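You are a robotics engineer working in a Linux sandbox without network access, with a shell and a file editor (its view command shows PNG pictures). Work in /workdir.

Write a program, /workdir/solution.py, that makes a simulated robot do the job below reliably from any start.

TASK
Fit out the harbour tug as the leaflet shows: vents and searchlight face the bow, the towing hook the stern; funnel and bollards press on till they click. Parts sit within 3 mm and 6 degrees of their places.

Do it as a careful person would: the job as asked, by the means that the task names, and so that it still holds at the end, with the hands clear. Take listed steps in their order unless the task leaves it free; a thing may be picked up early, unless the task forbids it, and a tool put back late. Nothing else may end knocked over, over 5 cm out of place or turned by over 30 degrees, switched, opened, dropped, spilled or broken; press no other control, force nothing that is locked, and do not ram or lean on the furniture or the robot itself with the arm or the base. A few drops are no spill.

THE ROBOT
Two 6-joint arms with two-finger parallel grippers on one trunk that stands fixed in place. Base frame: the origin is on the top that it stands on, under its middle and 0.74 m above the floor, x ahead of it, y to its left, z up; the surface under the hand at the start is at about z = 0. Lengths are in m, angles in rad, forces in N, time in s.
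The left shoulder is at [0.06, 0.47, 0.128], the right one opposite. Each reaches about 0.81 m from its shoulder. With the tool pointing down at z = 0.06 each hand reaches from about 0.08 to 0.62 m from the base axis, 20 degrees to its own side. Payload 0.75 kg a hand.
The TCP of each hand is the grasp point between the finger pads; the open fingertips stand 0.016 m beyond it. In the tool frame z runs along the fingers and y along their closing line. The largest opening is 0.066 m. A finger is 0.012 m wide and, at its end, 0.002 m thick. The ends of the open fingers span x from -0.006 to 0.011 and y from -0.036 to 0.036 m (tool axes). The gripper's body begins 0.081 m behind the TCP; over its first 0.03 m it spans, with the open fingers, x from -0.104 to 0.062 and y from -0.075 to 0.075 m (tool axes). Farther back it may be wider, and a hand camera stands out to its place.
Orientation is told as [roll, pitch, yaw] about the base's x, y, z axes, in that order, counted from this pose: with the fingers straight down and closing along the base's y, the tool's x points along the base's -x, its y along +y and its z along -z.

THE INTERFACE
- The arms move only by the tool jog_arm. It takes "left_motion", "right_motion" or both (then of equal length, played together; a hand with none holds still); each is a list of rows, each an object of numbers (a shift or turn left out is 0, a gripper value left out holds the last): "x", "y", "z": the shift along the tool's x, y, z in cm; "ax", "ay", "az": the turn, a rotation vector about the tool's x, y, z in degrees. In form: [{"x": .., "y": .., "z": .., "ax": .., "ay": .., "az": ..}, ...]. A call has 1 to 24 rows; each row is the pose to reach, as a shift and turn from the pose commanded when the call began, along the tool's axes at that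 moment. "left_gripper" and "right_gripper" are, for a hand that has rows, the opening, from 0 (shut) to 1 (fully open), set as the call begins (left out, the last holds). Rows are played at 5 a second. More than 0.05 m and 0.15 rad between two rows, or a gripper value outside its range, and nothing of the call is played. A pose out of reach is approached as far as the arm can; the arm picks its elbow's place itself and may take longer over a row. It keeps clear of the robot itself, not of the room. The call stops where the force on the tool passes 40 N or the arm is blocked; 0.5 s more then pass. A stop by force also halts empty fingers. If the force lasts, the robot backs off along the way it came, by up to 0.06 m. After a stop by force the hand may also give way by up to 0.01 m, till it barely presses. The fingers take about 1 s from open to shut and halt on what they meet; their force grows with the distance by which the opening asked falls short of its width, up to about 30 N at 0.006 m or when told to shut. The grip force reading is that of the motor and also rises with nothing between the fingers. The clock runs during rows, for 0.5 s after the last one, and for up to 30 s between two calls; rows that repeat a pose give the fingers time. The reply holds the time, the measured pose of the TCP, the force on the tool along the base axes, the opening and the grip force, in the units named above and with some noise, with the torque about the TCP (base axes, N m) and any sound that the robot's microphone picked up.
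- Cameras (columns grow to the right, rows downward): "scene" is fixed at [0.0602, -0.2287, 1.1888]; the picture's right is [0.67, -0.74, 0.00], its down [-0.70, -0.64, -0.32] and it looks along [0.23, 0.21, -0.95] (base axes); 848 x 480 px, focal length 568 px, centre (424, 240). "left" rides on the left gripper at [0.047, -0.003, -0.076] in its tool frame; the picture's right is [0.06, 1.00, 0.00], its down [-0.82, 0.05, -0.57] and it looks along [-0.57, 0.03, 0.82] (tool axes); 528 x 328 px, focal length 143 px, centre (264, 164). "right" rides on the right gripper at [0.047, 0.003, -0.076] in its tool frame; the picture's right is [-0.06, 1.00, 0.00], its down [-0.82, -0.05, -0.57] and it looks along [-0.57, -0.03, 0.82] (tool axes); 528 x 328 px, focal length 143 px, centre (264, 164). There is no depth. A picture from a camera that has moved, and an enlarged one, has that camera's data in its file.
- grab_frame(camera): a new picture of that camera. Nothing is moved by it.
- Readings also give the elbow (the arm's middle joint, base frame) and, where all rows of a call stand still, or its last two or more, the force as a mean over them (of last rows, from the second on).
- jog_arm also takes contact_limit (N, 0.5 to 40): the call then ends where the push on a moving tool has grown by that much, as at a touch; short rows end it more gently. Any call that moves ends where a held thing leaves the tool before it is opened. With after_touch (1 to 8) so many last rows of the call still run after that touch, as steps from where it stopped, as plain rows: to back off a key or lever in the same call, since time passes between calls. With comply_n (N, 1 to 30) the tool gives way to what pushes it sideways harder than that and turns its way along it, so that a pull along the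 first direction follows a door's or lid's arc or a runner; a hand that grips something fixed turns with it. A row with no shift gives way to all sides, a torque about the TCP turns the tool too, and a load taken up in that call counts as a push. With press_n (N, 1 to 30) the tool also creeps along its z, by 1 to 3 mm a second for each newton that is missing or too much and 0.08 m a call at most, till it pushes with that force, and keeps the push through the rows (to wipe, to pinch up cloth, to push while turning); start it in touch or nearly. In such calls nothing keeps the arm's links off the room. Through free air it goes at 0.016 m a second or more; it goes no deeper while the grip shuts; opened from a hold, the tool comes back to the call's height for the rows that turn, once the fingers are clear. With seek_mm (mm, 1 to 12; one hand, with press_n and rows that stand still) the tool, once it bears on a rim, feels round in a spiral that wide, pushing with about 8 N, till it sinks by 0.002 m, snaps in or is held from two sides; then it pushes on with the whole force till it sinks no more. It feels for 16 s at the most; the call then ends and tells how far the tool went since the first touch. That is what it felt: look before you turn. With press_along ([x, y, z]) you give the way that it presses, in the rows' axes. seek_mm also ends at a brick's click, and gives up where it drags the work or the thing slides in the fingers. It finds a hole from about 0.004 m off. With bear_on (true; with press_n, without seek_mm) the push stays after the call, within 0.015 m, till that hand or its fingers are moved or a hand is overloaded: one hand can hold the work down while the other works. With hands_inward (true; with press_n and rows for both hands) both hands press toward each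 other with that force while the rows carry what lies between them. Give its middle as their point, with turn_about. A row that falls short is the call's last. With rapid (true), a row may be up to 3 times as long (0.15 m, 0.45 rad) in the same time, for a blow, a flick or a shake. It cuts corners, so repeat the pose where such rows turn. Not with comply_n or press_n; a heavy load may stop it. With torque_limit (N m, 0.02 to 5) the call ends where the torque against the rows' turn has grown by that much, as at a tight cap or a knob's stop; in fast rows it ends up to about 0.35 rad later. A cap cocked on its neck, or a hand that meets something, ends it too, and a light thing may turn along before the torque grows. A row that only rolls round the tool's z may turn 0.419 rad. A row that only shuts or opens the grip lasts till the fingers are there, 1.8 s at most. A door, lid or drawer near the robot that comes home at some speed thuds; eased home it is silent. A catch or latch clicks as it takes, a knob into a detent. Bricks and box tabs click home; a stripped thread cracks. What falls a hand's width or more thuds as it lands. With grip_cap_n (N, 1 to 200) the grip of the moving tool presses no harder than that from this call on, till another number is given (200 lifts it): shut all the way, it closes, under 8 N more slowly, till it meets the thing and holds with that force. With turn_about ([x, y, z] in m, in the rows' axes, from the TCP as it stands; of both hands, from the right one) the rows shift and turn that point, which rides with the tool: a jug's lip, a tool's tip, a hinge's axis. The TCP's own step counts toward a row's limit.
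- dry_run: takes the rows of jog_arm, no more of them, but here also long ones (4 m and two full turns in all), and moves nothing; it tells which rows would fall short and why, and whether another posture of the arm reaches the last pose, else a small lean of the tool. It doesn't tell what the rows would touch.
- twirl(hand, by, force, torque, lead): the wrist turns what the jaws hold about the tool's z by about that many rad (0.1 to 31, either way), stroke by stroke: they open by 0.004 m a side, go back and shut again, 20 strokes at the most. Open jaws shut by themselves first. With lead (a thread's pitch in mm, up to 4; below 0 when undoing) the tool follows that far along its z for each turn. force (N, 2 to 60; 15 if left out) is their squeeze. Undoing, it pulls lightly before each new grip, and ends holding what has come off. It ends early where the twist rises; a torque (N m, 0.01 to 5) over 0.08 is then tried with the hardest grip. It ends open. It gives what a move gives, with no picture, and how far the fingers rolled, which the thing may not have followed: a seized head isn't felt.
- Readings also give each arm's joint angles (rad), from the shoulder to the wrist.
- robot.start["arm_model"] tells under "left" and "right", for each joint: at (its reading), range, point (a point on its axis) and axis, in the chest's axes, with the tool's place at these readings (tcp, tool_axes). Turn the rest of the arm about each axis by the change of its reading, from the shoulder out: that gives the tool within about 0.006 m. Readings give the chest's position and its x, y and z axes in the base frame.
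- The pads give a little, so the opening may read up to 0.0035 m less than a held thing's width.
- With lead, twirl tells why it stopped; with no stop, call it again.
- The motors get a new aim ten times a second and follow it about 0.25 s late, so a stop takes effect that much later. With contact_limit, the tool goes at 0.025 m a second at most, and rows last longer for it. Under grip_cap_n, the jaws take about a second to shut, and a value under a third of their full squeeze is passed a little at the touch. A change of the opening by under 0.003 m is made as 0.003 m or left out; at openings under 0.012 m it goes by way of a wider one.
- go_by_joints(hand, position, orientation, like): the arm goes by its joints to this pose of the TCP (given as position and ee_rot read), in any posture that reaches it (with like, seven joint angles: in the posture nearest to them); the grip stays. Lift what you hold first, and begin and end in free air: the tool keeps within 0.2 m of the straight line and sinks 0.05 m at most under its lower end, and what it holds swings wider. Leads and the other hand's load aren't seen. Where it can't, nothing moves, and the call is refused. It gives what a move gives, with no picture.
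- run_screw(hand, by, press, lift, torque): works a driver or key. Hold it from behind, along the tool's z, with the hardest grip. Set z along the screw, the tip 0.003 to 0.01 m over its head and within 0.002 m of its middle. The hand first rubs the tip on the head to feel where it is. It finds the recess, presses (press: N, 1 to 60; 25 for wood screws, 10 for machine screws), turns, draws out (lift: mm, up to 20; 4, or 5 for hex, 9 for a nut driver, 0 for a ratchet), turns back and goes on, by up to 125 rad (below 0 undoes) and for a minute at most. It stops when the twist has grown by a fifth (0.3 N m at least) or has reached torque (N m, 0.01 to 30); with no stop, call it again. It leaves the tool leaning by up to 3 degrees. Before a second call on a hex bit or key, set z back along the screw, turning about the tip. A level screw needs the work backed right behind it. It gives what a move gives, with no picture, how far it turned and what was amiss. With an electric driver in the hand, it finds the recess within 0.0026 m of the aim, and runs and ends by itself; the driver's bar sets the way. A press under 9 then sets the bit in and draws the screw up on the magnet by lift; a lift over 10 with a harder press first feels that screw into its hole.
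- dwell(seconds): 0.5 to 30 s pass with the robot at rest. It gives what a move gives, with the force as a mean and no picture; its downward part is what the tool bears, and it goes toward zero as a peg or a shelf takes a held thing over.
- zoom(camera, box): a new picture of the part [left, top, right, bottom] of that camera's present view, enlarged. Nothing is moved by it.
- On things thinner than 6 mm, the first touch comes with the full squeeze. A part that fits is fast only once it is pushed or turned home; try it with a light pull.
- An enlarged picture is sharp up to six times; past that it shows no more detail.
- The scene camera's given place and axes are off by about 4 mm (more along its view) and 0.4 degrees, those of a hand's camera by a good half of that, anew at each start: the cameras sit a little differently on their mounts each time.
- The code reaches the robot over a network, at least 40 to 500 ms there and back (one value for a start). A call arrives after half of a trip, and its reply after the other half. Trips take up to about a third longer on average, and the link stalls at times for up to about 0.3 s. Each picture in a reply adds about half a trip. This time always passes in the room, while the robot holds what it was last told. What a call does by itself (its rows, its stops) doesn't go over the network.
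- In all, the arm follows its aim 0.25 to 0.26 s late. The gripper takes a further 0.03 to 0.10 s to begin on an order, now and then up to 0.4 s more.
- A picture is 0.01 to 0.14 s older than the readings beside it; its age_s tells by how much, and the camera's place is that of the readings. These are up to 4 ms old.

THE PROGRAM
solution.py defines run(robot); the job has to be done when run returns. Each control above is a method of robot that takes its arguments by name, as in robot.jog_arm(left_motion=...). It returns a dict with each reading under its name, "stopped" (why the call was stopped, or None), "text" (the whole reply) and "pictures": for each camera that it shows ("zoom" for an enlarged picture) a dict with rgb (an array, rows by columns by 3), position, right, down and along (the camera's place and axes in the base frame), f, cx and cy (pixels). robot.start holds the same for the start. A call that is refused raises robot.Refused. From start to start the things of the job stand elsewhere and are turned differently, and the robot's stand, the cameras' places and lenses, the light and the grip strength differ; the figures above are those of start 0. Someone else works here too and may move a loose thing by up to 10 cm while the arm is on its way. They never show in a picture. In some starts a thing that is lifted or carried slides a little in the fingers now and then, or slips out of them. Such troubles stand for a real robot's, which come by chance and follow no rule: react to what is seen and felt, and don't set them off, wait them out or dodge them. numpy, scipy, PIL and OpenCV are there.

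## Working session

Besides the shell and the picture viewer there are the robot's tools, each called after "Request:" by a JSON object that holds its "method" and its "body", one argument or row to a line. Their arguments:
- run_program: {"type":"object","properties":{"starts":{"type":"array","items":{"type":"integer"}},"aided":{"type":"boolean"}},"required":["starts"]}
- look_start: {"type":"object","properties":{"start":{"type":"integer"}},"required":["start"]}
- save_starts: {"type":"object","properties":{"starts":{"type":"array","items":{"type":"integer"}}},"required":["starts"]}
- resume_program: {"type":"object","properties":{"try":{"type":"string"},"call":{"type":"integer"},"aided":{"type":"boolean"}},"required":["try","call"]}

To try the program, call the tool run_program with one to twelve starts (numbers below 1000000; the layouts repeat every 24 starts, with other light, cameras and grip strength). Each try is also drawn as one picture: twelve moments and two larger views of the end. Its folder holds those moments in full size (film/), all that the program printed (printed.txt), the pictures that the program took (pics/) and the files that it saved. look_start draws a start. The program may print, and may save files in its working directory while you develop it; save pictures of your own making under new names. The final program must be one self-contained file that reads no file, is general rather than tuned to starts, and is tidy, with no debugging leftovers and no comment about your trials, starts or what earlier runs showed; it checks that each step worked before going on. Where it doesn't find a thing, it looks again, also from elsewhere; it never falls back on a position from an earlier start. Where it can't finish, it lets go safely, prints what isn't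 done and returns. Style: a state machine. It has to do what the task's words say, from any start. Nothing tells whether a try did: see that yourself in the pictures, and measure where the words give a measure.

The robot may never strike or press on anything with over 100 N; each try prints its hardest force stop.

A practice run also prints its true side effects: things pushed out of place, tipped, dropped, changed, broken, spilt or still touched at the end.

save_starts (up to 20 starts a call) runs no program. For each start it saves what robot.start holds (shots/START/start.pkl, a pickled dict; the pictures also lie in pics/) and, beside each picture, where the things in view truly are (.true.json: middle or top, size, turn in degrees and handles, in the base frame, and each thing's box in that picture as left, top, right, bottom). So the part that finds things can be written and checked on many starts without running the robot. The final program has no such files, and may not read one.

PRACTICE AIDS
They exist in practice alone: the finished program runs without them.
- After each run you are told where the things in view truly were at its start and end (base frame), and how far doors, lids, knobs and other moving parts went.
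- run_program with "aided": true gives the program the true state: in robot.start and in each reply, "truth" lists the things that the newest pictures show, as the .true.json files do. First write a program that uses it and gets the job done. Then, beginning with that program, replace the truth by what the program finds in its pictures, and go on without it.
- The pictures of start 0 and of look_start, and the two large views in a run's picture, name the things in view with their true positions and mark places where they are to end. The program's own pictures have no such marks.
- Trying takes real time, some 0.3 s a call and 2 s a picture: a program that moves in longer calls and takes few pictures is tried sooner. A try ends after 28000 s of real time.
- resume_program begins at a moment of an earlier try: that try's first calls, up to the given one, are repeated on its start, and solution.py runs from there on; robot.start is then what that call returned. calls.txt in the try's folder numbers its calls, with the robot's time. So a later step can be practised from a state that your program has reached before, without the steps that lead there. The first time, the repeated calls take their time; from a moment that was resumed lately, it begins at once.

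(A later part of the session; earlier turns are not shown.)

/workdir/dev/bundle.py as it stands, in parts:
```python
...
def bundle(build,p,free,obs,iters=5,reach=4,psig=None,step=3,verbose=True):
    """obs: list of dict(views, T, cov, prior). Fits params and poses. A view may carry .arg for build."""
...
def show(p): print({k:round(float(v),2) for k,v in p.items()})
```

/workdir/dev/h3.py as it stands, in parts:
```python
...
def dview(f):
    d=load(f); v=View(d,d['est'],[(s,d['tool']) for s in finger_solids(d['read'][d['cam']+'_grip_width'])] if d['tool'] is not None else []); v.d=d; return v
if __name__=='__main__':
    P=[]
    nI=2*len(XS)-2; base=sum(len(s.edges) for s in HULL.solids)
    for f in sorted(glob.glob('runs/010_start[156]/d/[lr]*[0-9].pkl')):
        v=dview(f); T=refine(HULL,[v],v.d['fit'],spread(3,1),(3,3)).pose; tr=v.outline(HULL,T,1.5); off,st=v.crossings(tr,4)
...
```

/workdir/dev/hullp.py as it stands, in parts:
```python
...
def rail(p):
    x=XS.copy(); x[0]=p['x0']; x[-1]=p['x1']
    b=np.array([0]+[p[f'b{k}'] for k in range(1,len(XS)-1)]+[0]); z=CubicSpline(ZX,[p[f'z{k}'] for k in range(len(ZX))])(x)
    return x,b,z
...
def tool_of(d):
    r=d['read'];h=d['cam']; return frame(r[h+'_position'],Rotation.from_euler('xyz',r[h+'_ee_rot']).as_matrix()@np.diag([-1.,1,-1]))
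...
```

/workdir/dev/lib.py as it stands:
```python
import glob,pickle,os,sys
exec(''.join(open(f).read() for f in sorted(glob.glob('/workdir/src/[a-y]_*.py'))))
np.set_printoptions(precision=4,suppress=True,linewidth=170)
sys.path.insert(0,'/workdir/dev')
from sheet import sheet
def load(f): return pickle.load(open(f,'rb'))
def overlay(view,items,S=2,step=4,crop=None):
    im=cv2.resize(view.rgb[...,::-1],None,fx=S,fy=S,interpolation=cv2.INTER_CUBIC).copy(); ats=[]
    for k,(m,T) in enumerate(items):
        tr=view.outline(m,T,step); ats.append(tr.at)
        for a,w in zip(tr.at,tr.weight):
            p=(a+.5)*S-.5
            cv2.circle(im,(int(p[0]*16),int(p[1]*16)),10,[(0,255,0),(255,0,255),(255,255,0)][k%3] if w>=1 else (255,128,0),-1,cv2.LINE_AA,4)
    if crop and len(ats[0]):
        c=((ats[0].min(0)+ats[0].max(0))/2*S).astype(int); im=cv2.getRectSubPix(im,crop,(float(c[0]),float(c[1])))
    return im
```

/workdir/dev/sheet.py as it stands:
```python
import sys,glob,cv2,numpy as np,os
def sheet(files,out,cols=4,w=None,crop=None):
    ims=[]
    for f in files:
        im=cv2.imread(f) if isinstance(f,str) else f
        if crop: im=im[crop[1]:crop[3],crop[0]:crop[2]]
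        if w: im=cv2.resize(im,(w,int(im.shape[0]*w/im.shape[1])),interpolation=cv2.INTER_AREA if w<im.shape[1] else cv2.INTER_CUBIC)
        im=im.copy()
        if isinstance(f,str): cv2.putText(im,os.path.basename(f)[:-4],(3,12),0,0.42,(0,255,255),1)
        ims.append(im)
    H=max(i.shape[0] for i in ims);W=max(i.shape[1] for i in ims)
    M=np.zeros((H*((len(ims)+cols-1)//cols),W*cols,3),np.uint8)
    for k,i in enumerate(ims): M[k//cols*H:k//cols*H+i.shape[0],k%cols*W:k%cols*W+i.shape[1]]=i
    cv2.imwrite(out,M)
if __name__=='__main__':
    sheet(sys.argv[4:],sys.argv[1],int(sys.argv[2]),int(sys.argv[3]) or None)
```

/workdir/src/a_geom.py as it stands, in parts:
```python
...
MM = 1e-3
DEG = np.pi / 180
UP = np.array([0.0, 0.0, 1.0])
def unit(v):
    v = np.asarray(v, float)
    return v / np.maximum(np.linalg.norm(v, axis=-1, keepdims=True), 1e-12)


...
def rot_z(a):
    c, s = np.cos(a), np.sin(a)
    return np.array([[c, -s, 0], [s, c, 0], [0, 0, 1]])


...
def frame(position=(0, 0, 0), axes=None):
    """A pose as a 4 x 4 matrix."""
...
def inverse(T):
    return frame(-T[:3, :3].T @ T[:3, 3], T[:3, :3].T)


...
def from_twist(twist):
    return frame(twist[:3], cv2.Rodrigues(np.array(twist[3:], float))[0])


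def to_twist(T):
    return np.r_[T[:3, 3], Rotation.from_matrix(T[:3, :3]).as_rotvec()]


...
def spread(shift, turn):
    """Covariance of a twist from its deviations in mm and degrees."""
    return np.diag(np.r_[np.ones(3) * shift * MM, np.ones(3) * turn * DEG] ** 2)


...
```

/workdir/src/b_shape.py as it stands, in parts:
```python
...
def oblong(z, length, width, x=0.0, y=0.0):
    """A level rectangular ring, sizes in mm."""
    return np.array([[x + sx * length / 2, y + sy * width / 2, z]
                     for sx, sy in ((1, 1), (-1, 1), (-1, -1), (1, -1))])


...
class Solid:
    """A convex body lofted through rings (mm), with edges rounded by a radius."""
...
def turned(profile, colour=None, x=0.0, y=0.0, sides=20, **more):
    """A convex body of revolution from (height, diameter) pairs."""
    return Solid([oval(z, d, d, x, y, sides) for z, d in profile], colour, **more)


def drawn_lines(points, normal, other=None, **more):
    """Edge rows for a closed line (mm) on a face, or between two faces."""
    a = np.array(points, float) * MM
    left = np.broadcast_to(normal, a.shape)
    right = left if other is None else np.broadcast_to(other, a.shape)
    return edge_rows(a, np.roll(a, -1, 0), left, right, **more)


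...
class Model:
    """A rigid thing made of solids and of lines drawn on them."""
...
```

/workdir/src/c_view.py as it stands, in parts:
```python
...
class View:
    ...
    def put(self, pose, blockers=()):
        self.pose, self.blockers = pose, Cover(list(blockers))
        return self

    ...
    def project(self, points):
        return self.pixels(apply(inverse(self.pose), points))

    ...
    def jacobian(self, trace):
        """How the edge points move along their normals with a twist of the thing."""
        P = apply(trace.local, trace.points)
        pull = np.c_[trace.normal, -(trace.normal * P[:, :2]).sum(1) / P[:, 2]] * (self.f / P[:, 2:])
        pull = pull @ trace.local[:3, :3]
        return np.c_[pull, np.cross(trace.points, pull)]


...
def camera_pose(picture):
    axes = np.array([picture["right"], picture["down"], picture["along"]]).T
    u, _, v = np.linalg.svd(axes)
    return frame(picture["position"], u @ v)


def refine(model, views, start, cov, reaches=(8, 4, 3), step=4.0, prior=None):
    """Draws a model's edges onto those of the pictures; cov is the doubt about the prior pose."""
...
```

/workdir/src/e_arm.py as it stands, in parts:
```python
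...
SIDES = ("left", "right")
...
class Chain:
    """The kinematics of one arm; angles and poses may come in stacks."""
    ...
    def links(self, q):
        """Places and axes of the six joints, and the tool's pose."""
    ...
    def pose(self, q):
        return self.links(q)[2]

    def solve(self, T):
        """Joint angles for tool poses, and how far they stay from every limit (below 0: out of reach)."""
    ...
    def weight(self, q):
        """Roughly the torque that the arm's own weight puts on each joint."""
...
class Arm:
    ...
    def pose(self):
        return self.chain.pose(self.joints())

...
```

View /workdir/t1.png

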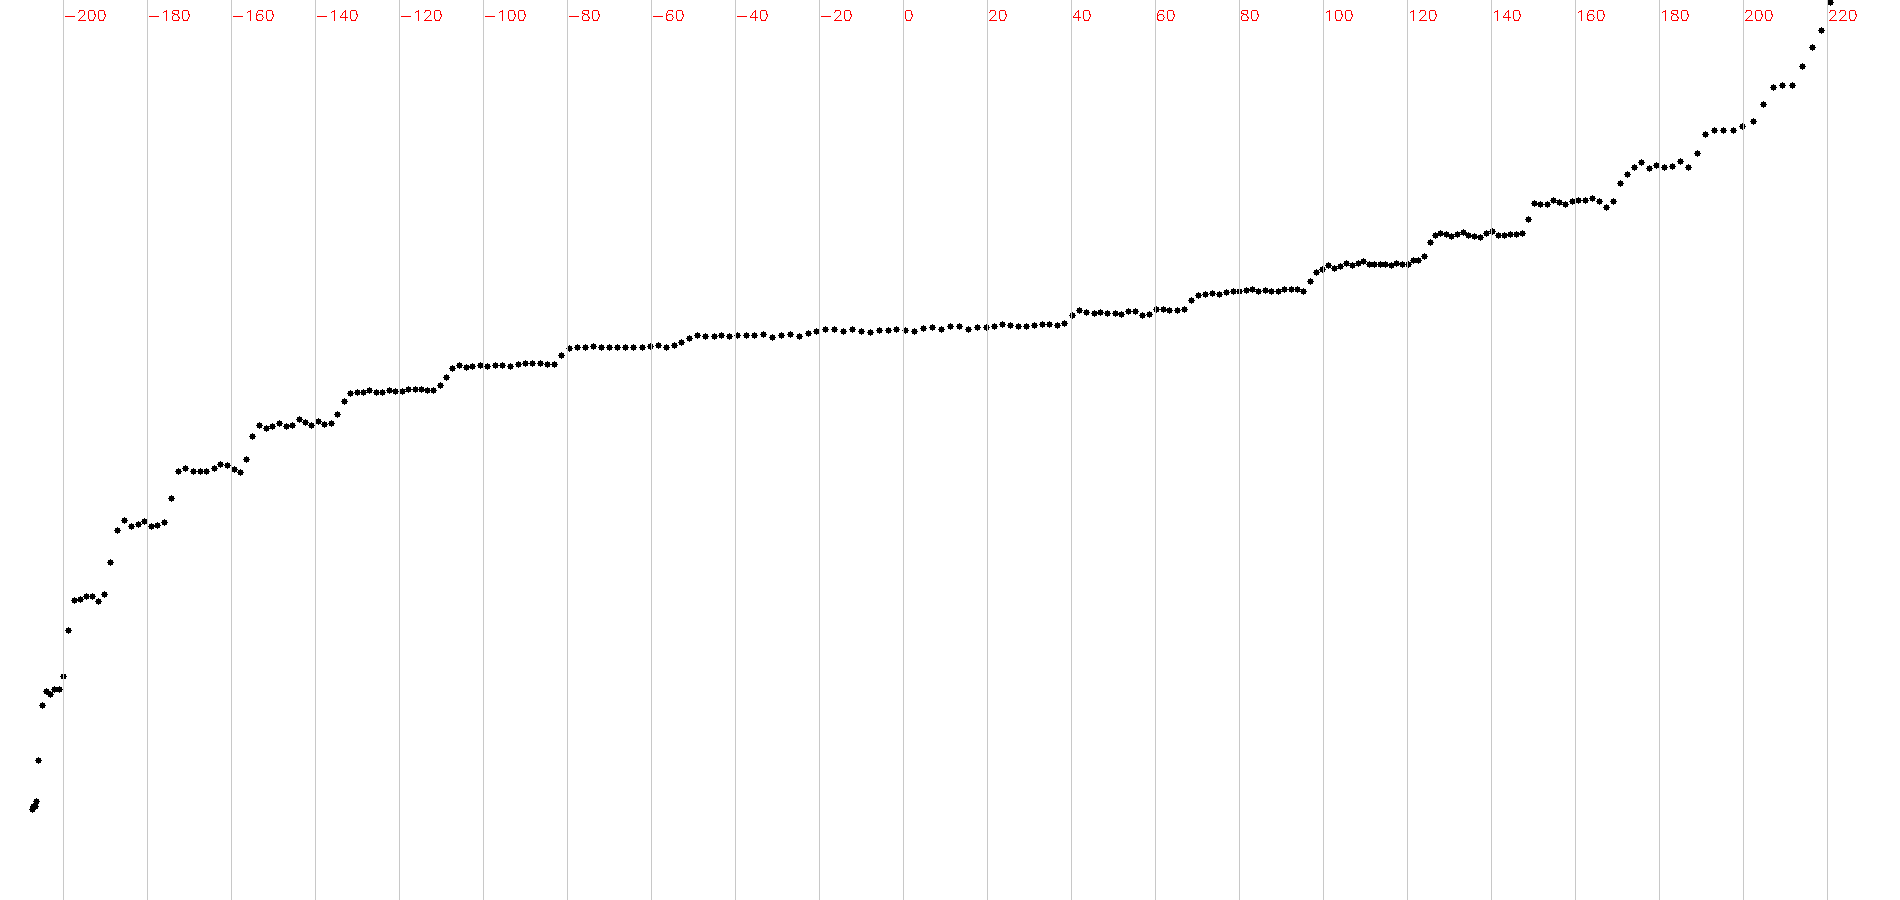

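```bash
cd /workdir && cat > dev/h4.py <<'E'
from h3 import *
from bundle import bundle, show
ST=-220*np.cos(np.pi*np.arange(23)/22)
x_,b_,z_=rail(_p)
Q=dict(xc=8.4,w=3.4,hx0=4.18,hx1=96.5,hy=29.2,px0=-156.5,py0=36.8,px1=129.5,py1=39.9,pd=5.9,ph=8.,pc=2.,pt=3.5,
 lx=-166.4,ll=21.9,lw=5.9,tx=-110.6,ts=5.9,mx=117.6,wx=162.4,wl=7.9,ww=17.9,sh=8.,sc=2.,si=1.2,fd=16.,fh=4.,fw=2.5,fc=1.2)
for k in range(1,22): Q[f'b{k}']=np.interp(ST[k]+8.4,x_,b_)
ZK=[0,12,13,14,15,16,17,18,19,22]
for k in ZK: Q[f'z{k}']=np.interp(ST[k]+8.4,x_,z_)
for i,(x,l,w) in enumerate(((-71,36,23),(-29.5,35,27),(29.5,36,20),(72,29,23))): Q.update({f'fx{i}':x,f'fl{i}':l,f'fb{i}':w})
def hull2(p,frames_=True):
    D=78.; x=ST+p['xc']; b=np.array([0]+[p[f'b{k}'] for k in range(1,22)]+[0]); z=np.interp(ST,ST[ZK],[p[f'z{k}'] for k in ZK])
    O=np.r_[np.c_[x,b,z+D],np.c_[x,-b,z+D][-2:0:-1]]
    t=unit(np.roll(O,-1,0)-O); n=unit(np.c_[-t[:,1],t[:,0],0*t[:,0]]); nv=unit(np.roll(O,-1,0)-np.roll(O,1,0)); nv=unit(np.c_[-nv[:,1],nv[:,0],0*nv[:,0]])
    I=O-p['w']*nv
    lines=[drawn_lines(I,UP,tone=(0,0,1)),drawn_lines(O,UP,other=n,crease=0,tone=(-.33,-.33,-.33))]
    lines+=[drawn_lines(oblong(D,p['hx1']-p['hx0'],2*p['hy'],s*(p['hx0']+p['hx1'])/2),UP,tone=(-1,0,.6)) for s in (1,-1)]
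    S=[turned([(D,p['pd']),(D+p['ph']-p['pc'],p['pd']),(D+p['ph'],p['pt'])],'brass',p[f'px{k}'],s*p[f'py{k}'],sides=12,crease=.3) for k in (0,1) for s in (1,-1)]
    def stud(x,l,w,h): return Solid([oblong(D,l,w,x),oblong(D+h-p['sc'],l,w,x),oblong(D+h,l-2*p['si'],w-2*p['si'],x)],'brass',crease=.3)
    S+=[stud(p['lx'],p['ll'],p['lw'],p['sh']),stud(p['tx'],p['ts'],p['ts'],p['sh']),stud(p['mx'],p['ts'],p['ts'],p['sh']),stud(p['wx'],p['wl'],p['ww'],p['sh'])]
    for s in S: s.edges[np.abs(s.edges[:,2]-s.edges[:,5])<1e-6,13]=.5
    return Model(S,lines)
if __name__=='__main__':
    obs=[]; m=hull2(Q)
    for f in sorted(glob.glob('runs/010_start[156]/d/[lr]*[0-9].pkl'))[::2]:
        v=dview(f); vs=[v]
        if os.path.exists(f[:-4]+'z.pkl'): vs.append(dview(f[:-4]+'z.pkl').put(v.pose))
        obs.append(dict(views=vs,T=v.d['fit'],cov=spread(5,2),f=f))
    free=[k for k in Q if k[0]!='f']
    p,sd=bundle(hull2,Q,free,obs,3,5,step=5); p,sd=bundle(hull2,p,free,obs,3,3,step=5); show(p)
    pickle.dump((p,[(o['f'],o['T']) for o in obs]),open('dev/h4.pkl','wb'))
    m=hull2(p); sheet([overlay(o['views'][1],[(m,o['T'])],1,3) for o in obs[::2] if len(o['views'])>1][:16],'t1.png',4,480)
E
time python3 dev/h4.py
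```

```text
Traceback (most recent call last):
  File "/workdir/dev/h4.py", line 4, in <module>
    x_,b_,z_=rail(_p)
                  ^^
NameError: name '_p' is not defined. Did you mean: 'np'?

real	0m0.350s
user	0m0.506s
sys	0m0.029s
```

View /workdir/t1.png

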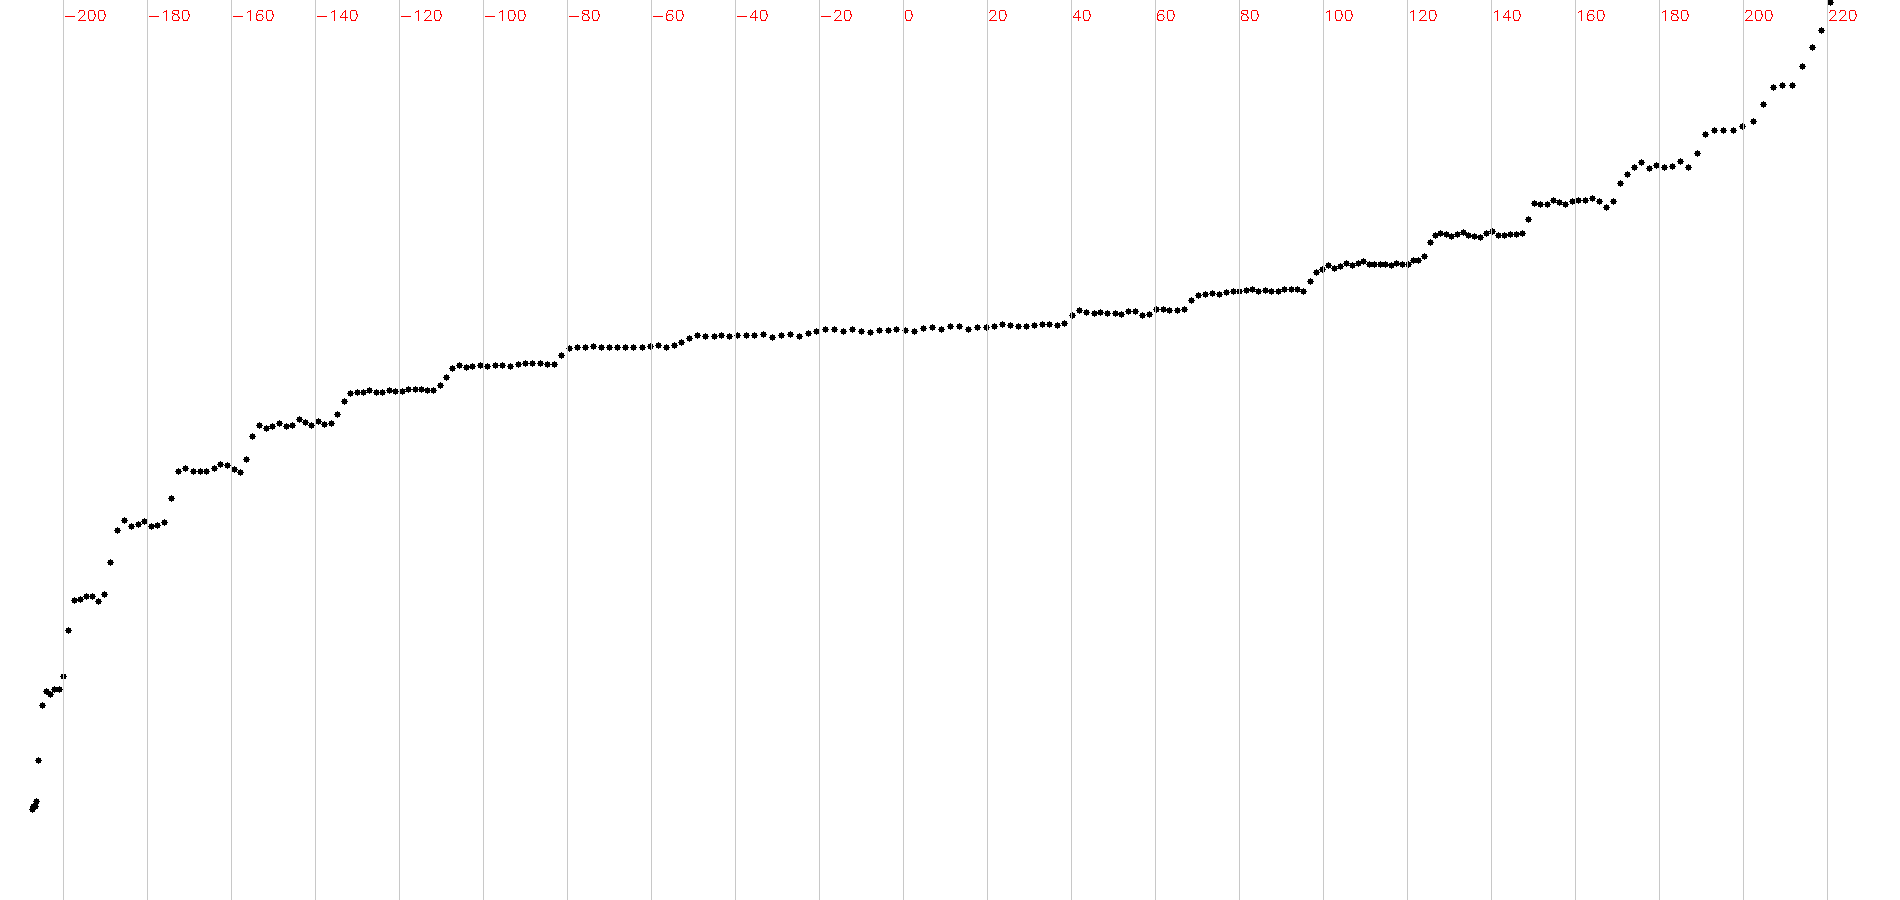

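```bash
cd /workdir && sed -i 's/^from bundle import bundle, show/from bundle import bundle, show\nfrom h3 import _p/' dev/h4.py && time python3 dev/h4.py
```

```text
2 sup [0.435 0.862] rms 0.457 step 0.12
2 sup [0.449 0.864] rms 0.392 step 0.01
{'xc': 7.93, 'w': 3.15, 'hx0': 4.02, 'hx1': 96.9, 'hy': 29.46, 'px0': -157.1, 'py0': 37.0, 'px1': 129.93, 'py1': 40.02, 'pd': 5.97, 'ph': 8.12, 'pc': 1.31, 'pt': 3.65, 'lx': -167.09, 'll': 22.01, 'lw': 6.01, 'tx': -110.99, 'ts': 6.03, 'mx': 117.89, 'wx': 162.97, 'wl': 8.06, 'ww': 18.02, 'sh': 8.19, 'sc': 1.37, 'si': 1.17, 'fd': 16.0, 'fh': 4.0, 'fw': 2.5, 'fc': 1.2, 'b1': 12.84, 'b2': 24.88, 'b3': 36.0, 'b4': 45.79, 'b5': 54.0, 'b6': 60.41, 'b7': 64.97, 'b8': 67.89, 'b9': 69.41, 'b10': 69.9, 'b11': 69.9, 'b12': 69.69, 'b13': 68.09, 'b14': 64.74, 'b15': 59.3, 'b16': 51.99, 'b17': 43.14, 'b18': 33.12, 'b19': 23.07, 'b20': 13.26, 'b21': 5.18, 'z0': 6.94, 'z12': 7.38, 'z13': 8.15, 'z14': 9.52, 'z15': 11.2, 'z16': 13.17, 'z17': 15.29, 'z18': 17.62, 'z19': 19.12, 'z22': 22.03, 'fx0': -71.0, 'fl0': 36.0, 'fb0': 23.0, 'fx1': -29.5, 'fl1': 35.0, 'fb1': 27.0, 'fx2': 29.5, 'fl2': 36.0, 'fb2': 20.0, 'fx3': 72.0, 'fl3': 29.0, 'fb3': 23.0}
real	0m14.824s
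user	0m25.941s
sys	0m1.218s
```

```bash
cd /workdir && cat > dev/h5.py <<'E'
from h4 import *
p,L=load('dev/h4.pkl'); V=[]
for f,T in L:
    v=dview(f); P=inverse(T)@v.pose
    if os.path.exists(f[:-4]+'z.pkl') and int(f[-6:-4])%6 in ((4,5) if 'left' in f else (0,1)): V.append(dview(f[:-4]+'z.pkl').put(P))
    else: V.append(v.put(P))
X,Y=np.meshgrid(np.arange(-100,100,.125),np.arange(-22,22,.125)); ims=[]; sc=[]
for d in np.arange(8,24.1,1):
    acc=0;n=0
    for v in V:
        P=np.stack([X,Y,0*X+78-d],-1)*MM; e=v.pose[:3,3]
        if v.f/np.linalg.norm(e-[0,0,.06])<1300: continue
        c=(P+(e-P)*(d*MM/(e[2]-P[...,2:])))/MM
        at=v.project(P).astype(np.float32); ok=(abs(c[...,1])<29)&(abs(abs(c[...,0])-50.5)<46)&(at>2).all(-1)&(at<v.shape-3).all(-1)
        g=cv2.remap(np.hypot(*[s.mean(2) for s in v.slope])/v.level*v.f/np.linalg.norm(e-[0,0,.06])/2000,at,None,cv2.INTER_LINEAR); acc=acc+np.minimum(g,.15)*ok; n=n+ok
    a=acc/np.maximum(n,1); 
    prof=a[:,(abs(abs(X[0])-30)<8)|(abs(abs(X[0])-72)<8)]
    sc.append((d,a[n>5].std().round(4))); ims.append((d,a))
print(sc); pickle.dump(ims,open('/tmp/sweep.pkl','wb'))
out=[]
for d,a in ims[2:14:2]:
    im=cv2.cvtColor(np.clip(a*3500,0,255).astype(np.uint8),cv2.COLOR_GRAY2BGR); cv2.putText(im,str(d),(770,30),0,.8,(0,255,255)); out.append(im)
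sheet(out,'t1.png',1)
E
time python3 dev/h5.py
```

```text
[(np.float64(8.0), np.float64(0.0306)), (np.float64(9.0), np.float64(0.0329)), (np.float64(10.0), np.float64(0.0353)), (np.float64(11.0), np.float64(0.0368)), (np.float64(12.0), np.float64(0.0378)), (np.float64(13.0), np.float64(0.0389)), (np.float64(14.0), np.float64(0.0383)), (np.float64(15.0), np.float64(0.0368)), (np.float64(16.0), np.float64(0.0351)), (np.float64(17.0), np.float64(0.0336)), (np.float64(18.0), np.float64(0.0323)), (np.float64(19.0), np.float64(0.0311)), (np.float64(20.0), np.float64(0.03)), (np.float64(21.0), np.float64(0.029)), (np.float64(22.0), np.float64(0.0278)), (np.float64(23.0), np.float64(0.0267)), (np.float64(24.0), np.float64(0.0256))]
real	0m20.822s
user	0m20.492s
sys	0m0.966s
```

View /workdir/t1.png

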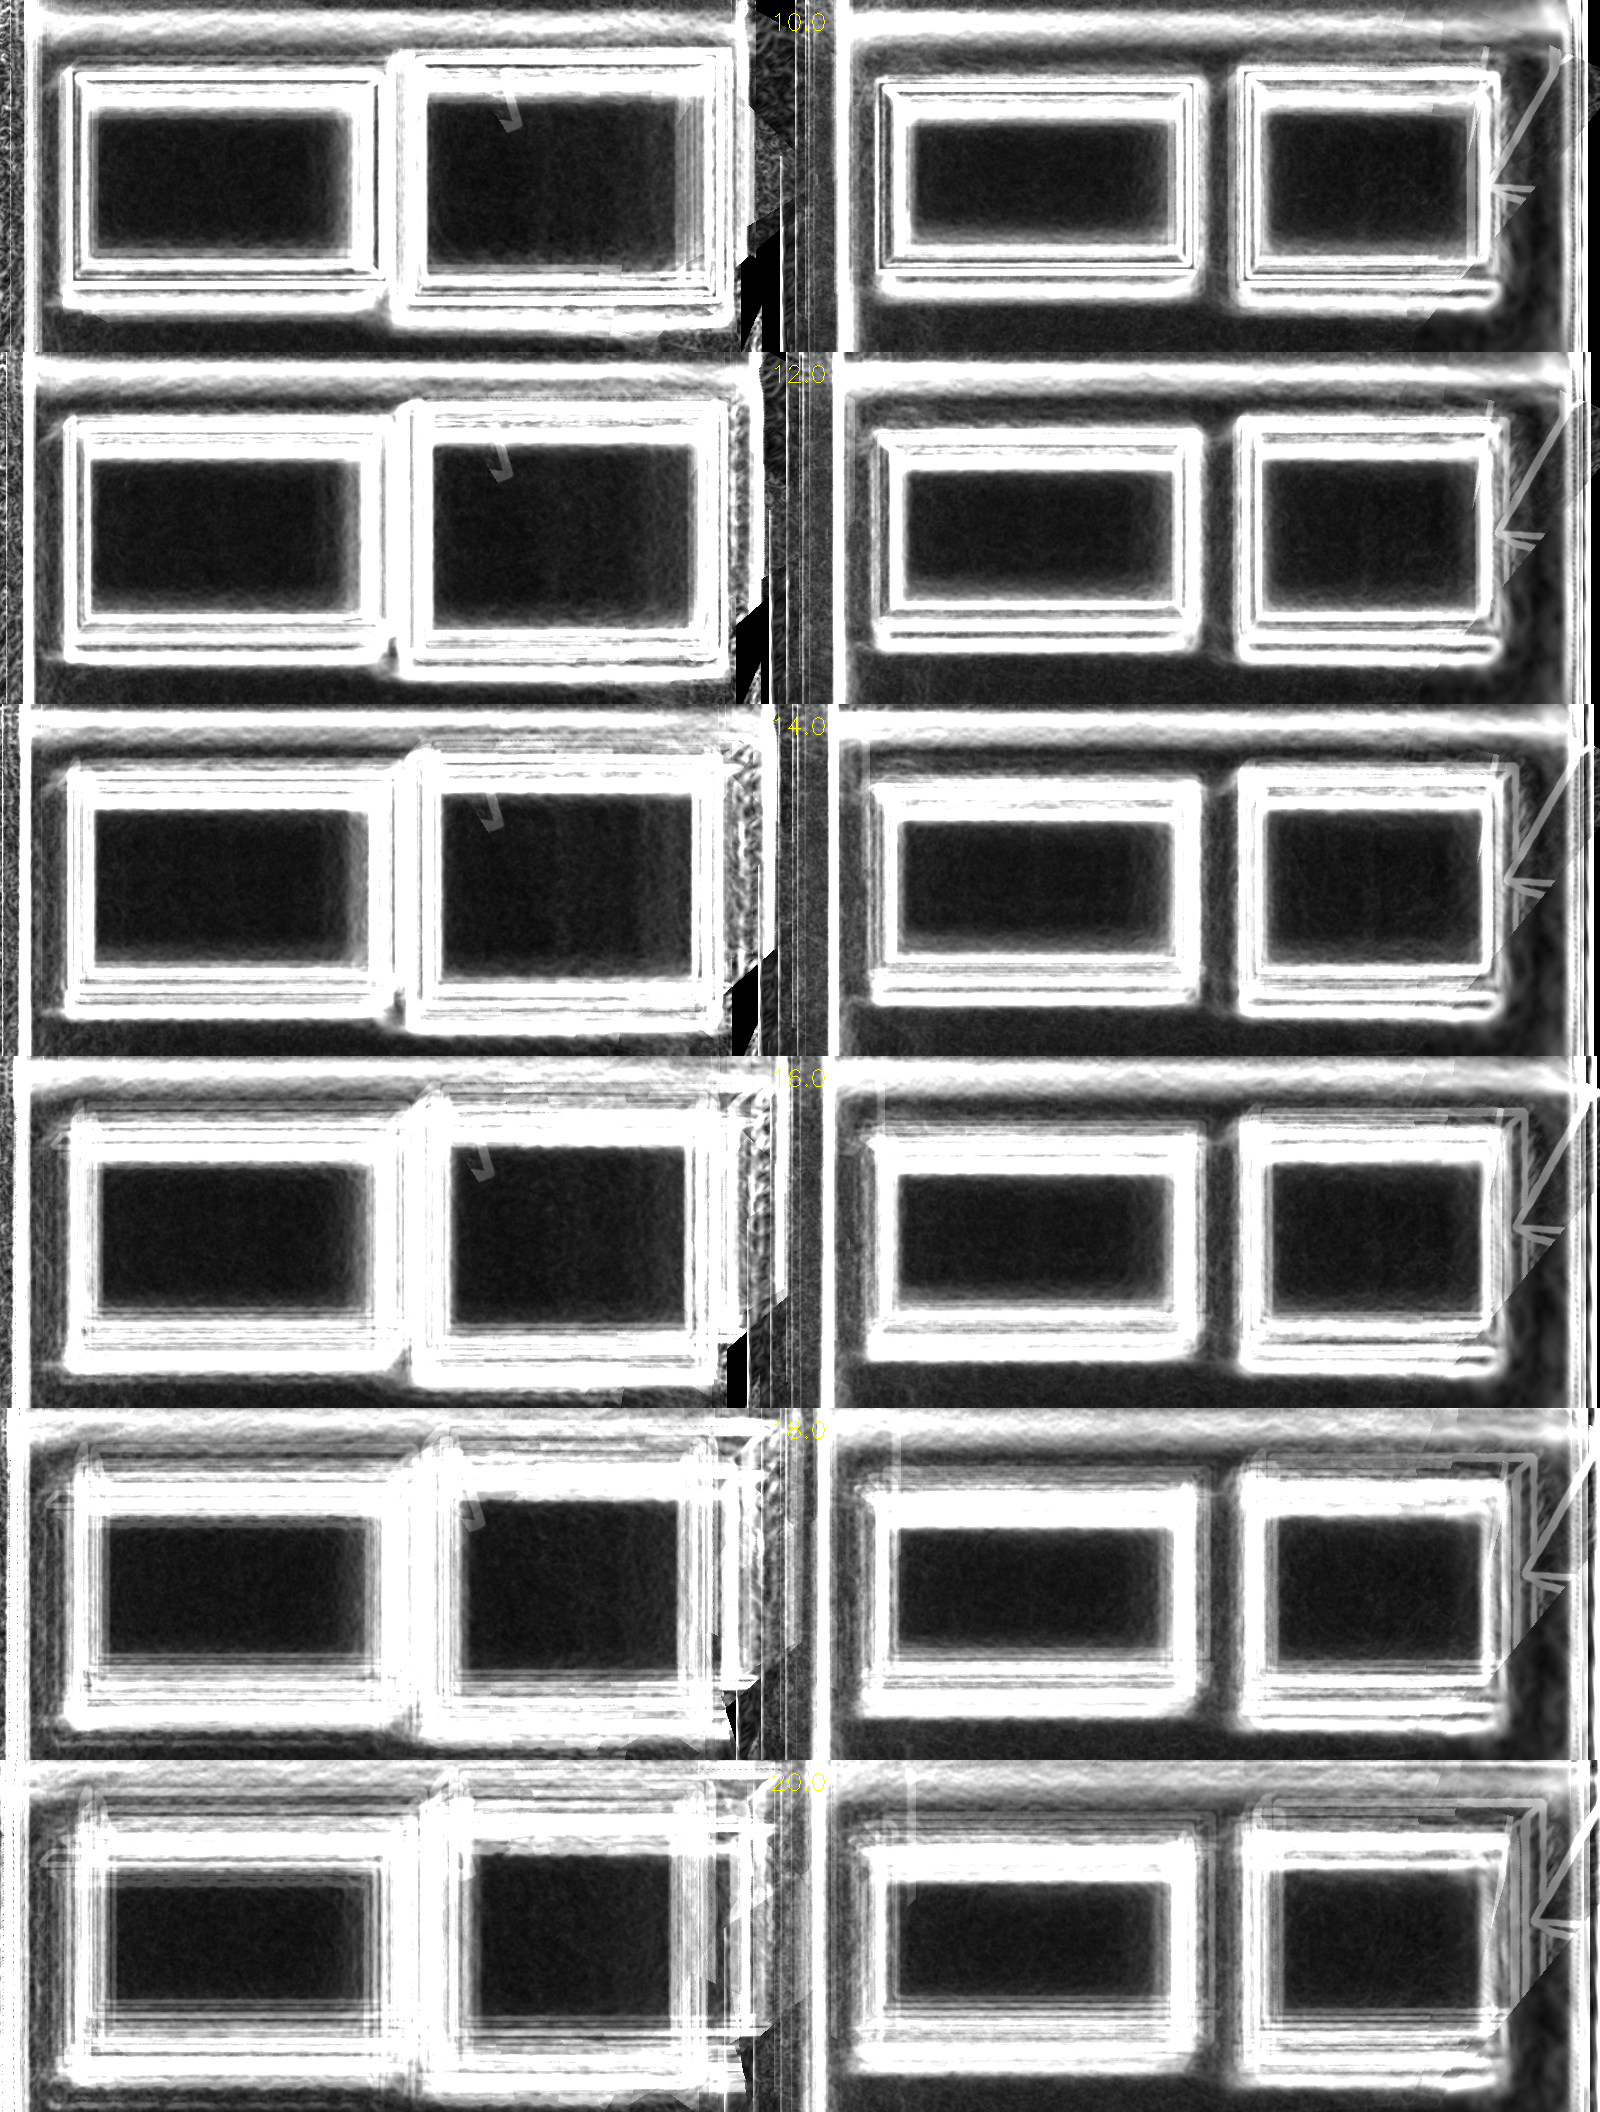

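```bash
cd /workdir && python3 - <<'E'
import sys; sys.path.insert(0,'dev')
from lib import *
from scipy.signal import find_peaks
ims=dict(load('/tmp/sweep.pkl')); x=np.arange(-100,100,.125); y=np.arange(-22,22,.125)
for d in (9,10,11,13,14,15):
    a=ims[d]; pr=a[abs(y)<6].mean(0); k,_=find_peaks(pr,prominence=.012); print(d,'x',[(float(x[i]),int(pr[i]*1000)) for i in k if 5<abs(x[i])<94])
    if d in(10,14):
      for c in (-71,-30,30,71):
        pr=a[:,abs(x-c)<10].mean(1); k,_=find_peaks(pr,prominence=.008); print('    y',c,[(float(y[i]),int(pr[i]*1000)) for i in k if abs(y[i])<17])
E
```

```text
9 x [(-91.5, 114), (-89.75, 72), (-54.875, 119), (-52.625, 140), (-51.625, 149), (-50.0, 104), (-49.125, 148), (-48.125, 107), (-14.375, 48), (-11.0, 115), (-9.875, 123), (-8.375, 114), (-7.375, 67), (5.5, 97), (9.75, 79), (12.875, 106), (47.5, 95), (48.5, 119), (49.5, 94), (53.875, 40), (55.0, 73), (56.0, 108), (57.125, 84), (83.5, 42), (85.75, 88)]
10 x [(-91.375, 118), (-89.5, 99), (-55.625, 83), (-54.25, 123), (-52.25, 146), (-51.375, 141), (-48.875, 149), (-47.125, 99), (-11.625, 116), (-9.875, 135), (-8.75, 99), (-6.75, 103), (5.5, 103), (9.5, 88), (10.375, 47), (12.5, 113), (47.5, 111), (48.5, 120), (49.375, 101), (55.125, 77), (55.875, 110), (57.0, 93), (83.875, 42), (85.5, 98), (87.0, 63)]
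    y -71 [(-14.625, 36), (-12.5, 149), (-11.25, 86), (-9.625, 113), (11.375, 93), (12.625, 57), (13.75, 138), (15.875, 105)]
    y -30 [(-14.5, 149), (-11.5, 126), (13.25, 95), (14.625, 69), (15.75, 138)]
    y 30 [(-12.0, 82), (-11.0, 141), (-9.875, 80), (-8.5, 118), (9.0, 83), (11.0, 86), (11.875, 138), (14.125, 102)]
    y 71 [(-12.625, 129), (-9.625, 97), (10.5, 77), (12.625, 79), (13.5, 124), (15.625, 87)]
11 x [(-91.25, 109), (-89.375, 130), (-53.875, 140), (-53.5, 136), (-51.625, 136), (-50.875, 110), (-48.0, 129), (-47.0, 136), (-13.75, 47), (-12.0, 149), (-10.125, 120), (-9.125, 116), (-6.0, 106), (5.125, 110), (9.5, 71), (11.75, 121), (47.375, 124), (48.625, 119), (55.125, 78), (56.0, 97), (57.25, 115), (85.75, 117), (87.5, 56)]
13 x [(-91.5, 104), (-90.5, 85), (-89.0, 132), (-53.625, 149), (-52.5, 122), (-50.5, 110), (-49.875, 102), (-48.875, 147), (-47.0, 125), (-45.875, 104), (-12.625, 148), (-11.25, 140), (-10.125, 126), (-7.875, 64), (8.875, 55), (9.625, 55), (11.875, 147), (47.125, 120), (48.625, 112), (49.625, 102), (55.875, 86), (57.25, 124), (85.75, 120)]
14 x [(-91.375, 102), (-90.375, 81), (-88.5, 89), (-53.375, 137), (-52.0, 119), (-48.5, 137), (-46.875, 123), (-45.375, 93), (-13.125, 100), (-11.625, 148), (-10.25, 150), (-7.25, 56), (-5.25, 60), (8.625, 55), (9.625, 55), (11.625, 149), (47.25, 114), (48.5, 109), (49.5, 100), (55.375, 81), (57.25, 126), (85.75, 119), (87.5, 63), (89.375, 40)]
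    y -71 [(-13.375, 99), (-11.75, 105), (-11.25, 86), (-9.5, 148), (11.5, 118), (13.5, 91), (14.625, 65), (16.375, 138)]
    y -30 [(-15.5, 95), (-15.0, 94), (-13.875, 109), (-11.625, 149), (13.625, 114), (15.5, 90)]
    y 30 [(-11.875, 95), (-11.125, 93), (-10.5, 101), (-8.125, 142), (9.75, 125), (12.5, 85), (13.0, 85), (14.875, 132)]
    y 71 [(-13.5, 85), (-12.125, 95), (-9.625, 119), (11.125, 114), (14.5, 88), (16.5, 118)]
15 x [(-91.25, 95), (-89.625, 84), (-88.375, 78), (-53.0, 132), (-51.375, 108), (-48.25, 135), (-46.625, 104), (-45.625, 109), (-44.75, 84), (-13.5, 94), (-11.75, 111), (-10.75, 149), (-9.5, 87), (-6.625, 54), (-6.0, 76), (8.5, 46), (9.75, 61), (11.5, 130), (47.375, 113), (55.75, 84), (57.0, 110), (86.125, 99), (87.625, 64), (89.875, 40)]
```

```bash
cd /workdir && cat > dev/k3.py <<'E'
from h4 import *
from scipy.optimize import least_squares
p,_=load('dev/h4.pkl'); m=hull2(p)
if not os.path.exists('/tmp/k3.pkl'):
    out={}
    for s in (1,5,6,8):
        D=[]
        for f in sorted(glob.glob(f'runs/010_start{s}/d/[lr]*[0-9].pkl')):
            v=dview(f); r=refine(m,[v],v.d['fit'],spread(10,3),(5,3,3),3); d=v.d
            D.append(dict(h=d['cam'],told=tool_of(d),C=camera_pose(d),Ch=inverse(r.pose)@v.pose,H=d['hull'],sup=r.support,F=d['read'][d['cam']+'_force'],M=d['read'][d['cam']+'_wrist_torque']))
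        out[s]=D
    pickle.dump(out,open('/tmp/k3.pkl','wb'))
out=load('/tmp/k3.pkl'); st=load('shots/1/start.pkl'); CH={h:Chain(st['arm_model'][h],[0,0,.128]) for h in SIDES}
def run(D,use,show_=False):
    names={'hull':5,'off':12,'mount':12,'comp':12,'gain':12,'base':12,'len':6,'back':12,'tool':12}
    idx={};n=0
    for k,c in names.items():
        if k in use or k=='hull': idx[k]=slice(n,n+c); n+=c
    G={}
    for h in SIDES:
        E=[d for d in D if d['h']==h]; told=np.array([d['told'] for d in E]); q=CH[h].solve(told)[0]
        mount=from_twist(np.mean([to_twist(inverse(d['told'])@d['C']) for d in E],0))
        tau=np.einsum('nij,ni->nj',CH[h].jacobian(q),np.array([np.r_[d['F'],d['M']] for d in E]))
        G[h]=(q,mount,np.array([d['Ch'] for d in E]),CH[h].weight(q),tau)
    H0=frame(D[-1]['H'][:3,3]*[1,1,0],rot_z(-np.pi/2))
    def res(x,prior=True):
        g=lambda k,i,c: x[idx[k]][i*c:i*c+c] if k in idx else np.zeros(c)
        hx=x[idx['hull']]; H=H0@frame(hx[:3],rot_z(hx[3])); o=[]
        for i,h in enumerate(SIDES):
            q,mount,Ch,w,tau=G[h]; P,A,T=CH[h].links(q+g('off',i,6)+g('comp',i,6)*w+g('gain',i,6)*(q-q.mean(0))+g('back',i,6)*tau)
            l=g('len',i,3); T=T.copy(); T[:,:3,3]+=l[0]*unit(P[:,2]-P[:,1])+l[1]*unit(P[:,3]-P[:,2])
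            B=frame(CH[h].shoulder); T=B@from_twist(g('base',i,6))@inverse(B)@T@from_twist(g('tool',i,6))
            C=Ch.copy(); C[:,:3,3]=(C[:,:3,3]-[0,0,.078])*(1+hx[4])+[0,0,.078]
            E=np.linalg.inv(T)@H@C@inverse(mount@from_twist(g('mount',i,6)))
            o.append(np.c_[E[:,:3,3]*1000,Rotation.from_matrix(E[:,:3,:3]).as_rotvec()/DEG*3])
        o=np.concatenate(o)
        if not prior: return o
        pr=[x[idx['hull']][3:4]/.01]+[x[idx[k]]/s for k,s in (('off',.04),('mount',np.tile([.003]*3+[.005]*3,2)),('comp',.005),('gain',.02),('base',.005),('len',.003),('back',.01),('tool',.02)) if k in idx]
        return np.concatenate([np.ravel(o)/.4]+pr)
    r=least_squares(res,np.zeros(n),x_scale=.01); e=res(r.x,False)
    print(use,'rms mm',e[:,:3].std(0).round(2),'deg',(e[:,3:].std(0)/3).round(2),'hull',(r.x[idx['hull']]*1000).round(1))
    if show_:
        for k in idx: print('  ',k,(r.x[idx[k]]*1000).round(1))
for s,D in out.items():
    print(s); b=['off','mount']
    run(D,b); run(D,b+['comp'],1)
    for k in ('gain','base','len','back'): run(D,b+['comp',k])
E
python3 dev/k3.py
```

```text
1
['off', 'mount'] rms mm [0.42 0.67 0.8 ] deg [0.15 0.36 0.13] hull [  1.5  -0.3   1.1 -15.2  -5.6]
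['off', 'mount', 'comp'] rms mm [0.4  0.66 0.8 ] deg [0.15 0.36 0.13] hull [  1.2  -0.6   1.1 -14.7  -4.7]
   hull [  1.2  -0.6   1.1 -14.7  -4.7]
   off [ 19.5  -0.   14.1 -26.3 -25.2  45.2 -23.4 -13.7  20.   46.9  12.9   2.4]
   mount [ 2.7 -2.5 -2.3 -1.6  2.5  0.5  3.6  0.9  1.9  4.1  0.4 -0.3]
   comp [-0.   0.2 -4.2  1.   5.9 -0.8 -0.  -0.3 -1.7  4.7  1.   0.2]
['off', 'mount', 'comp', 'gain'] rms mm [0.41 0.63 0.79] deg [0.14 0.36 0.13] hull [ -0.9  -0.7   1.2 -12.7  -8.1]
['off', 'mount', 'comp', 'base'] rms mm [0.33 0.51 0.74] deg [0.14 0.35 0.12] hull [-0.2  0.1  0.4 -6.1 -3.4]
['off', 'mount', 'comp', 'len'] rms mm [0.4  0.62 0.76] deg [0.15 0.36 0.13] hull [  2.2  -0.6  -1.1 -16.1  -4.3]
['off', 'mount', 'comp', 'back'] rms mm [0.4  0.65 0.79] deg [0.15 0.36 0.12] hull [  1.3  -0.5   1.  -14.6  -4.2]
5
['off', 'mount'] rms mm [0.29 0.45 0.56] deg [0.17 0.15 0.1 ] hull [-0.8  1.   0.7  5.6 -4.2]
['off', 'mount', 'comp'] rms mm [0.28 0.45 0.55] deg [0.17 0.15 0.1 ] hull [-0.9  0.7  0.7  5.8 -3.4]
   hull [-0.9  0.7  0.7  5.8 -3.4]
   off [-21.3  -7.9  14.7  42.4   4.8  22.    2.1   2.    4.3   1.5 -10.7  -8.7]
   mount [-0.3 -3.4 -0.  -4.5 -1.2 -1.2  0.4  0.1  5.1 -1.   0.2 -0.1]
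   comp [-0.   0.3 -2.   0.7  2.1  0.1 -0.   0.2 -1.2 -0.8  2.3  0.8]
['off', 'mount', 'comp', 'gain'] rms mm [0.29 0.43 0.56] deg [0.16 0.14 0.1 ] hull [-1.1  0.6  0.6  6.1 -5.5]
['off', 'mount', 'comp', 'base'] rms mm [0.25 0.3  0.41] deg [0.15 0.15 0.07] hull [-0.4 -0.3  0.5  1.4 -2.3]
['off', 'mount', 'comp', 'len'] rms mm [0.28 0.42 0.54] deg [0.17 0.15 0.09] hull [-1.3  0.4 -0.5  6.2 -3.6]
['off', 'mount', 'comp', 'back'] rms mm [0.3  0.42 0.54] deg [0.16 0.13 0.09] hull [-1.   0.5  0.3  6.3 -2.9]
6
['off', 'mount'] rms mm [3.23 1.29 1.4 ] deg [0.37 1.07 0.51] hull [  2.2  -0.2   3.6  -3.4 -13.5]
['off', 'mount', 'comp'] rms mm [3.17 1.16 1.26] deg [0.38 1.06 0.51] hull [ 2.4 -1.4  4.6 -3.4 -9.9]
   hull [ 2.4 -1.4  4.6 -3.4 -9.9]
   off [ -9.8  -4.   65.6  46.8  11.3  -2.6  -5.3 -29.7 -11.9  10.9  -3.1 -91.3]
   mount [-0.3 -0.1 -2.1  3.   0.   0.1  0.9  0.7  0.7  6.4  4.   0.9]
   comp [ -0.    0.4 -22.   -2.9  20.9  -3.8  -0.    2.1   9.2 -11.7 -10.9   1.8]
['off', 'mount', 'comp', 'gain'] rms mm [2.84 1.02 1.26] deg [0.39 1.08 0.54] hull [  2.4  -0.    7.5  -2.1 -51.9]
['off', 'mount', 'comp', 'base'] rms mm [2.99 1.22 1.3 ] deg [0.37 1.04 0.51] hull [  5.6  -1.    7.3  -6.9 -11.3]
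['off', 'mount', 'comp', 'len'] rms mm [3.17 1.17 1.27] deg [0.38 1.05 0.51] hull [ 5.9 -1.7  3.5 -7.1 -9.6]
['off', 'mount', 'comp', 'back'] rms mm [3.15 1.17 1.22] deg [0.38 1.07 0.5 ] hull [  2.4  -1.5   5.2  -2.9 -11.7]
8
['off', 'mount'] rms mm [4.34 3.39 1.53] deg [0.69 0.75 0.42] hull [ 9.5  4.3  3.2 -7.4 -4. ]
['off', 'mount', 'comp'] rms mm [4.19 3.23 1.2 ] deg [0.7  0.76 0.39] hull [ 13.8   6.4   2.7 -15.1  -2.6]
   hull [ 13.8   6.4   2.7 -15.1  -2.6]
   off [ 16.   96.8 -97.3 -57.3  74.1  16.  -14.  -41.2  82.6   9.2 -19.3   8.3]
   mount [ 3.5 -3.4 -1.1  0.6 -5.  -4.4  2.8  3.1 -2.1 -1.9 -1.6 -1.4]
   comp [  0.   -6.1   1.3 -27.7  -0.8   3.   -0.    2.6 -11.2 -12.3  -8.1  -0.3]
['off', 'mount', 'comp', 'gain'] rms mm [4.08 2.89 1.63] deg [0.7  0.76 0.43] hull [ 15.8   7.5   3.8 -15.7  -6.9]
['off', 'mount', 'comp', 'base'] rms mm [3.98 3.07 1.22] deg [0.68 0.76 0.48] hull [ 7.2  4.8  0.1 -9.7 -0.9]
['off', 'mount', 'comp', 'len'] rms mm [4.14 3.19 1.12] deg [0.68 0.75 0.33] hull [  6.    2.2  -4.5  -7.2 -10.7]
['off', 'mount', 'comp', 'back'] rms mm [3.89 3.1  1.24] deg [0.74 0.82 0.42] hull [ 14.8   6.    2.7 -15.5  -2. ]
```

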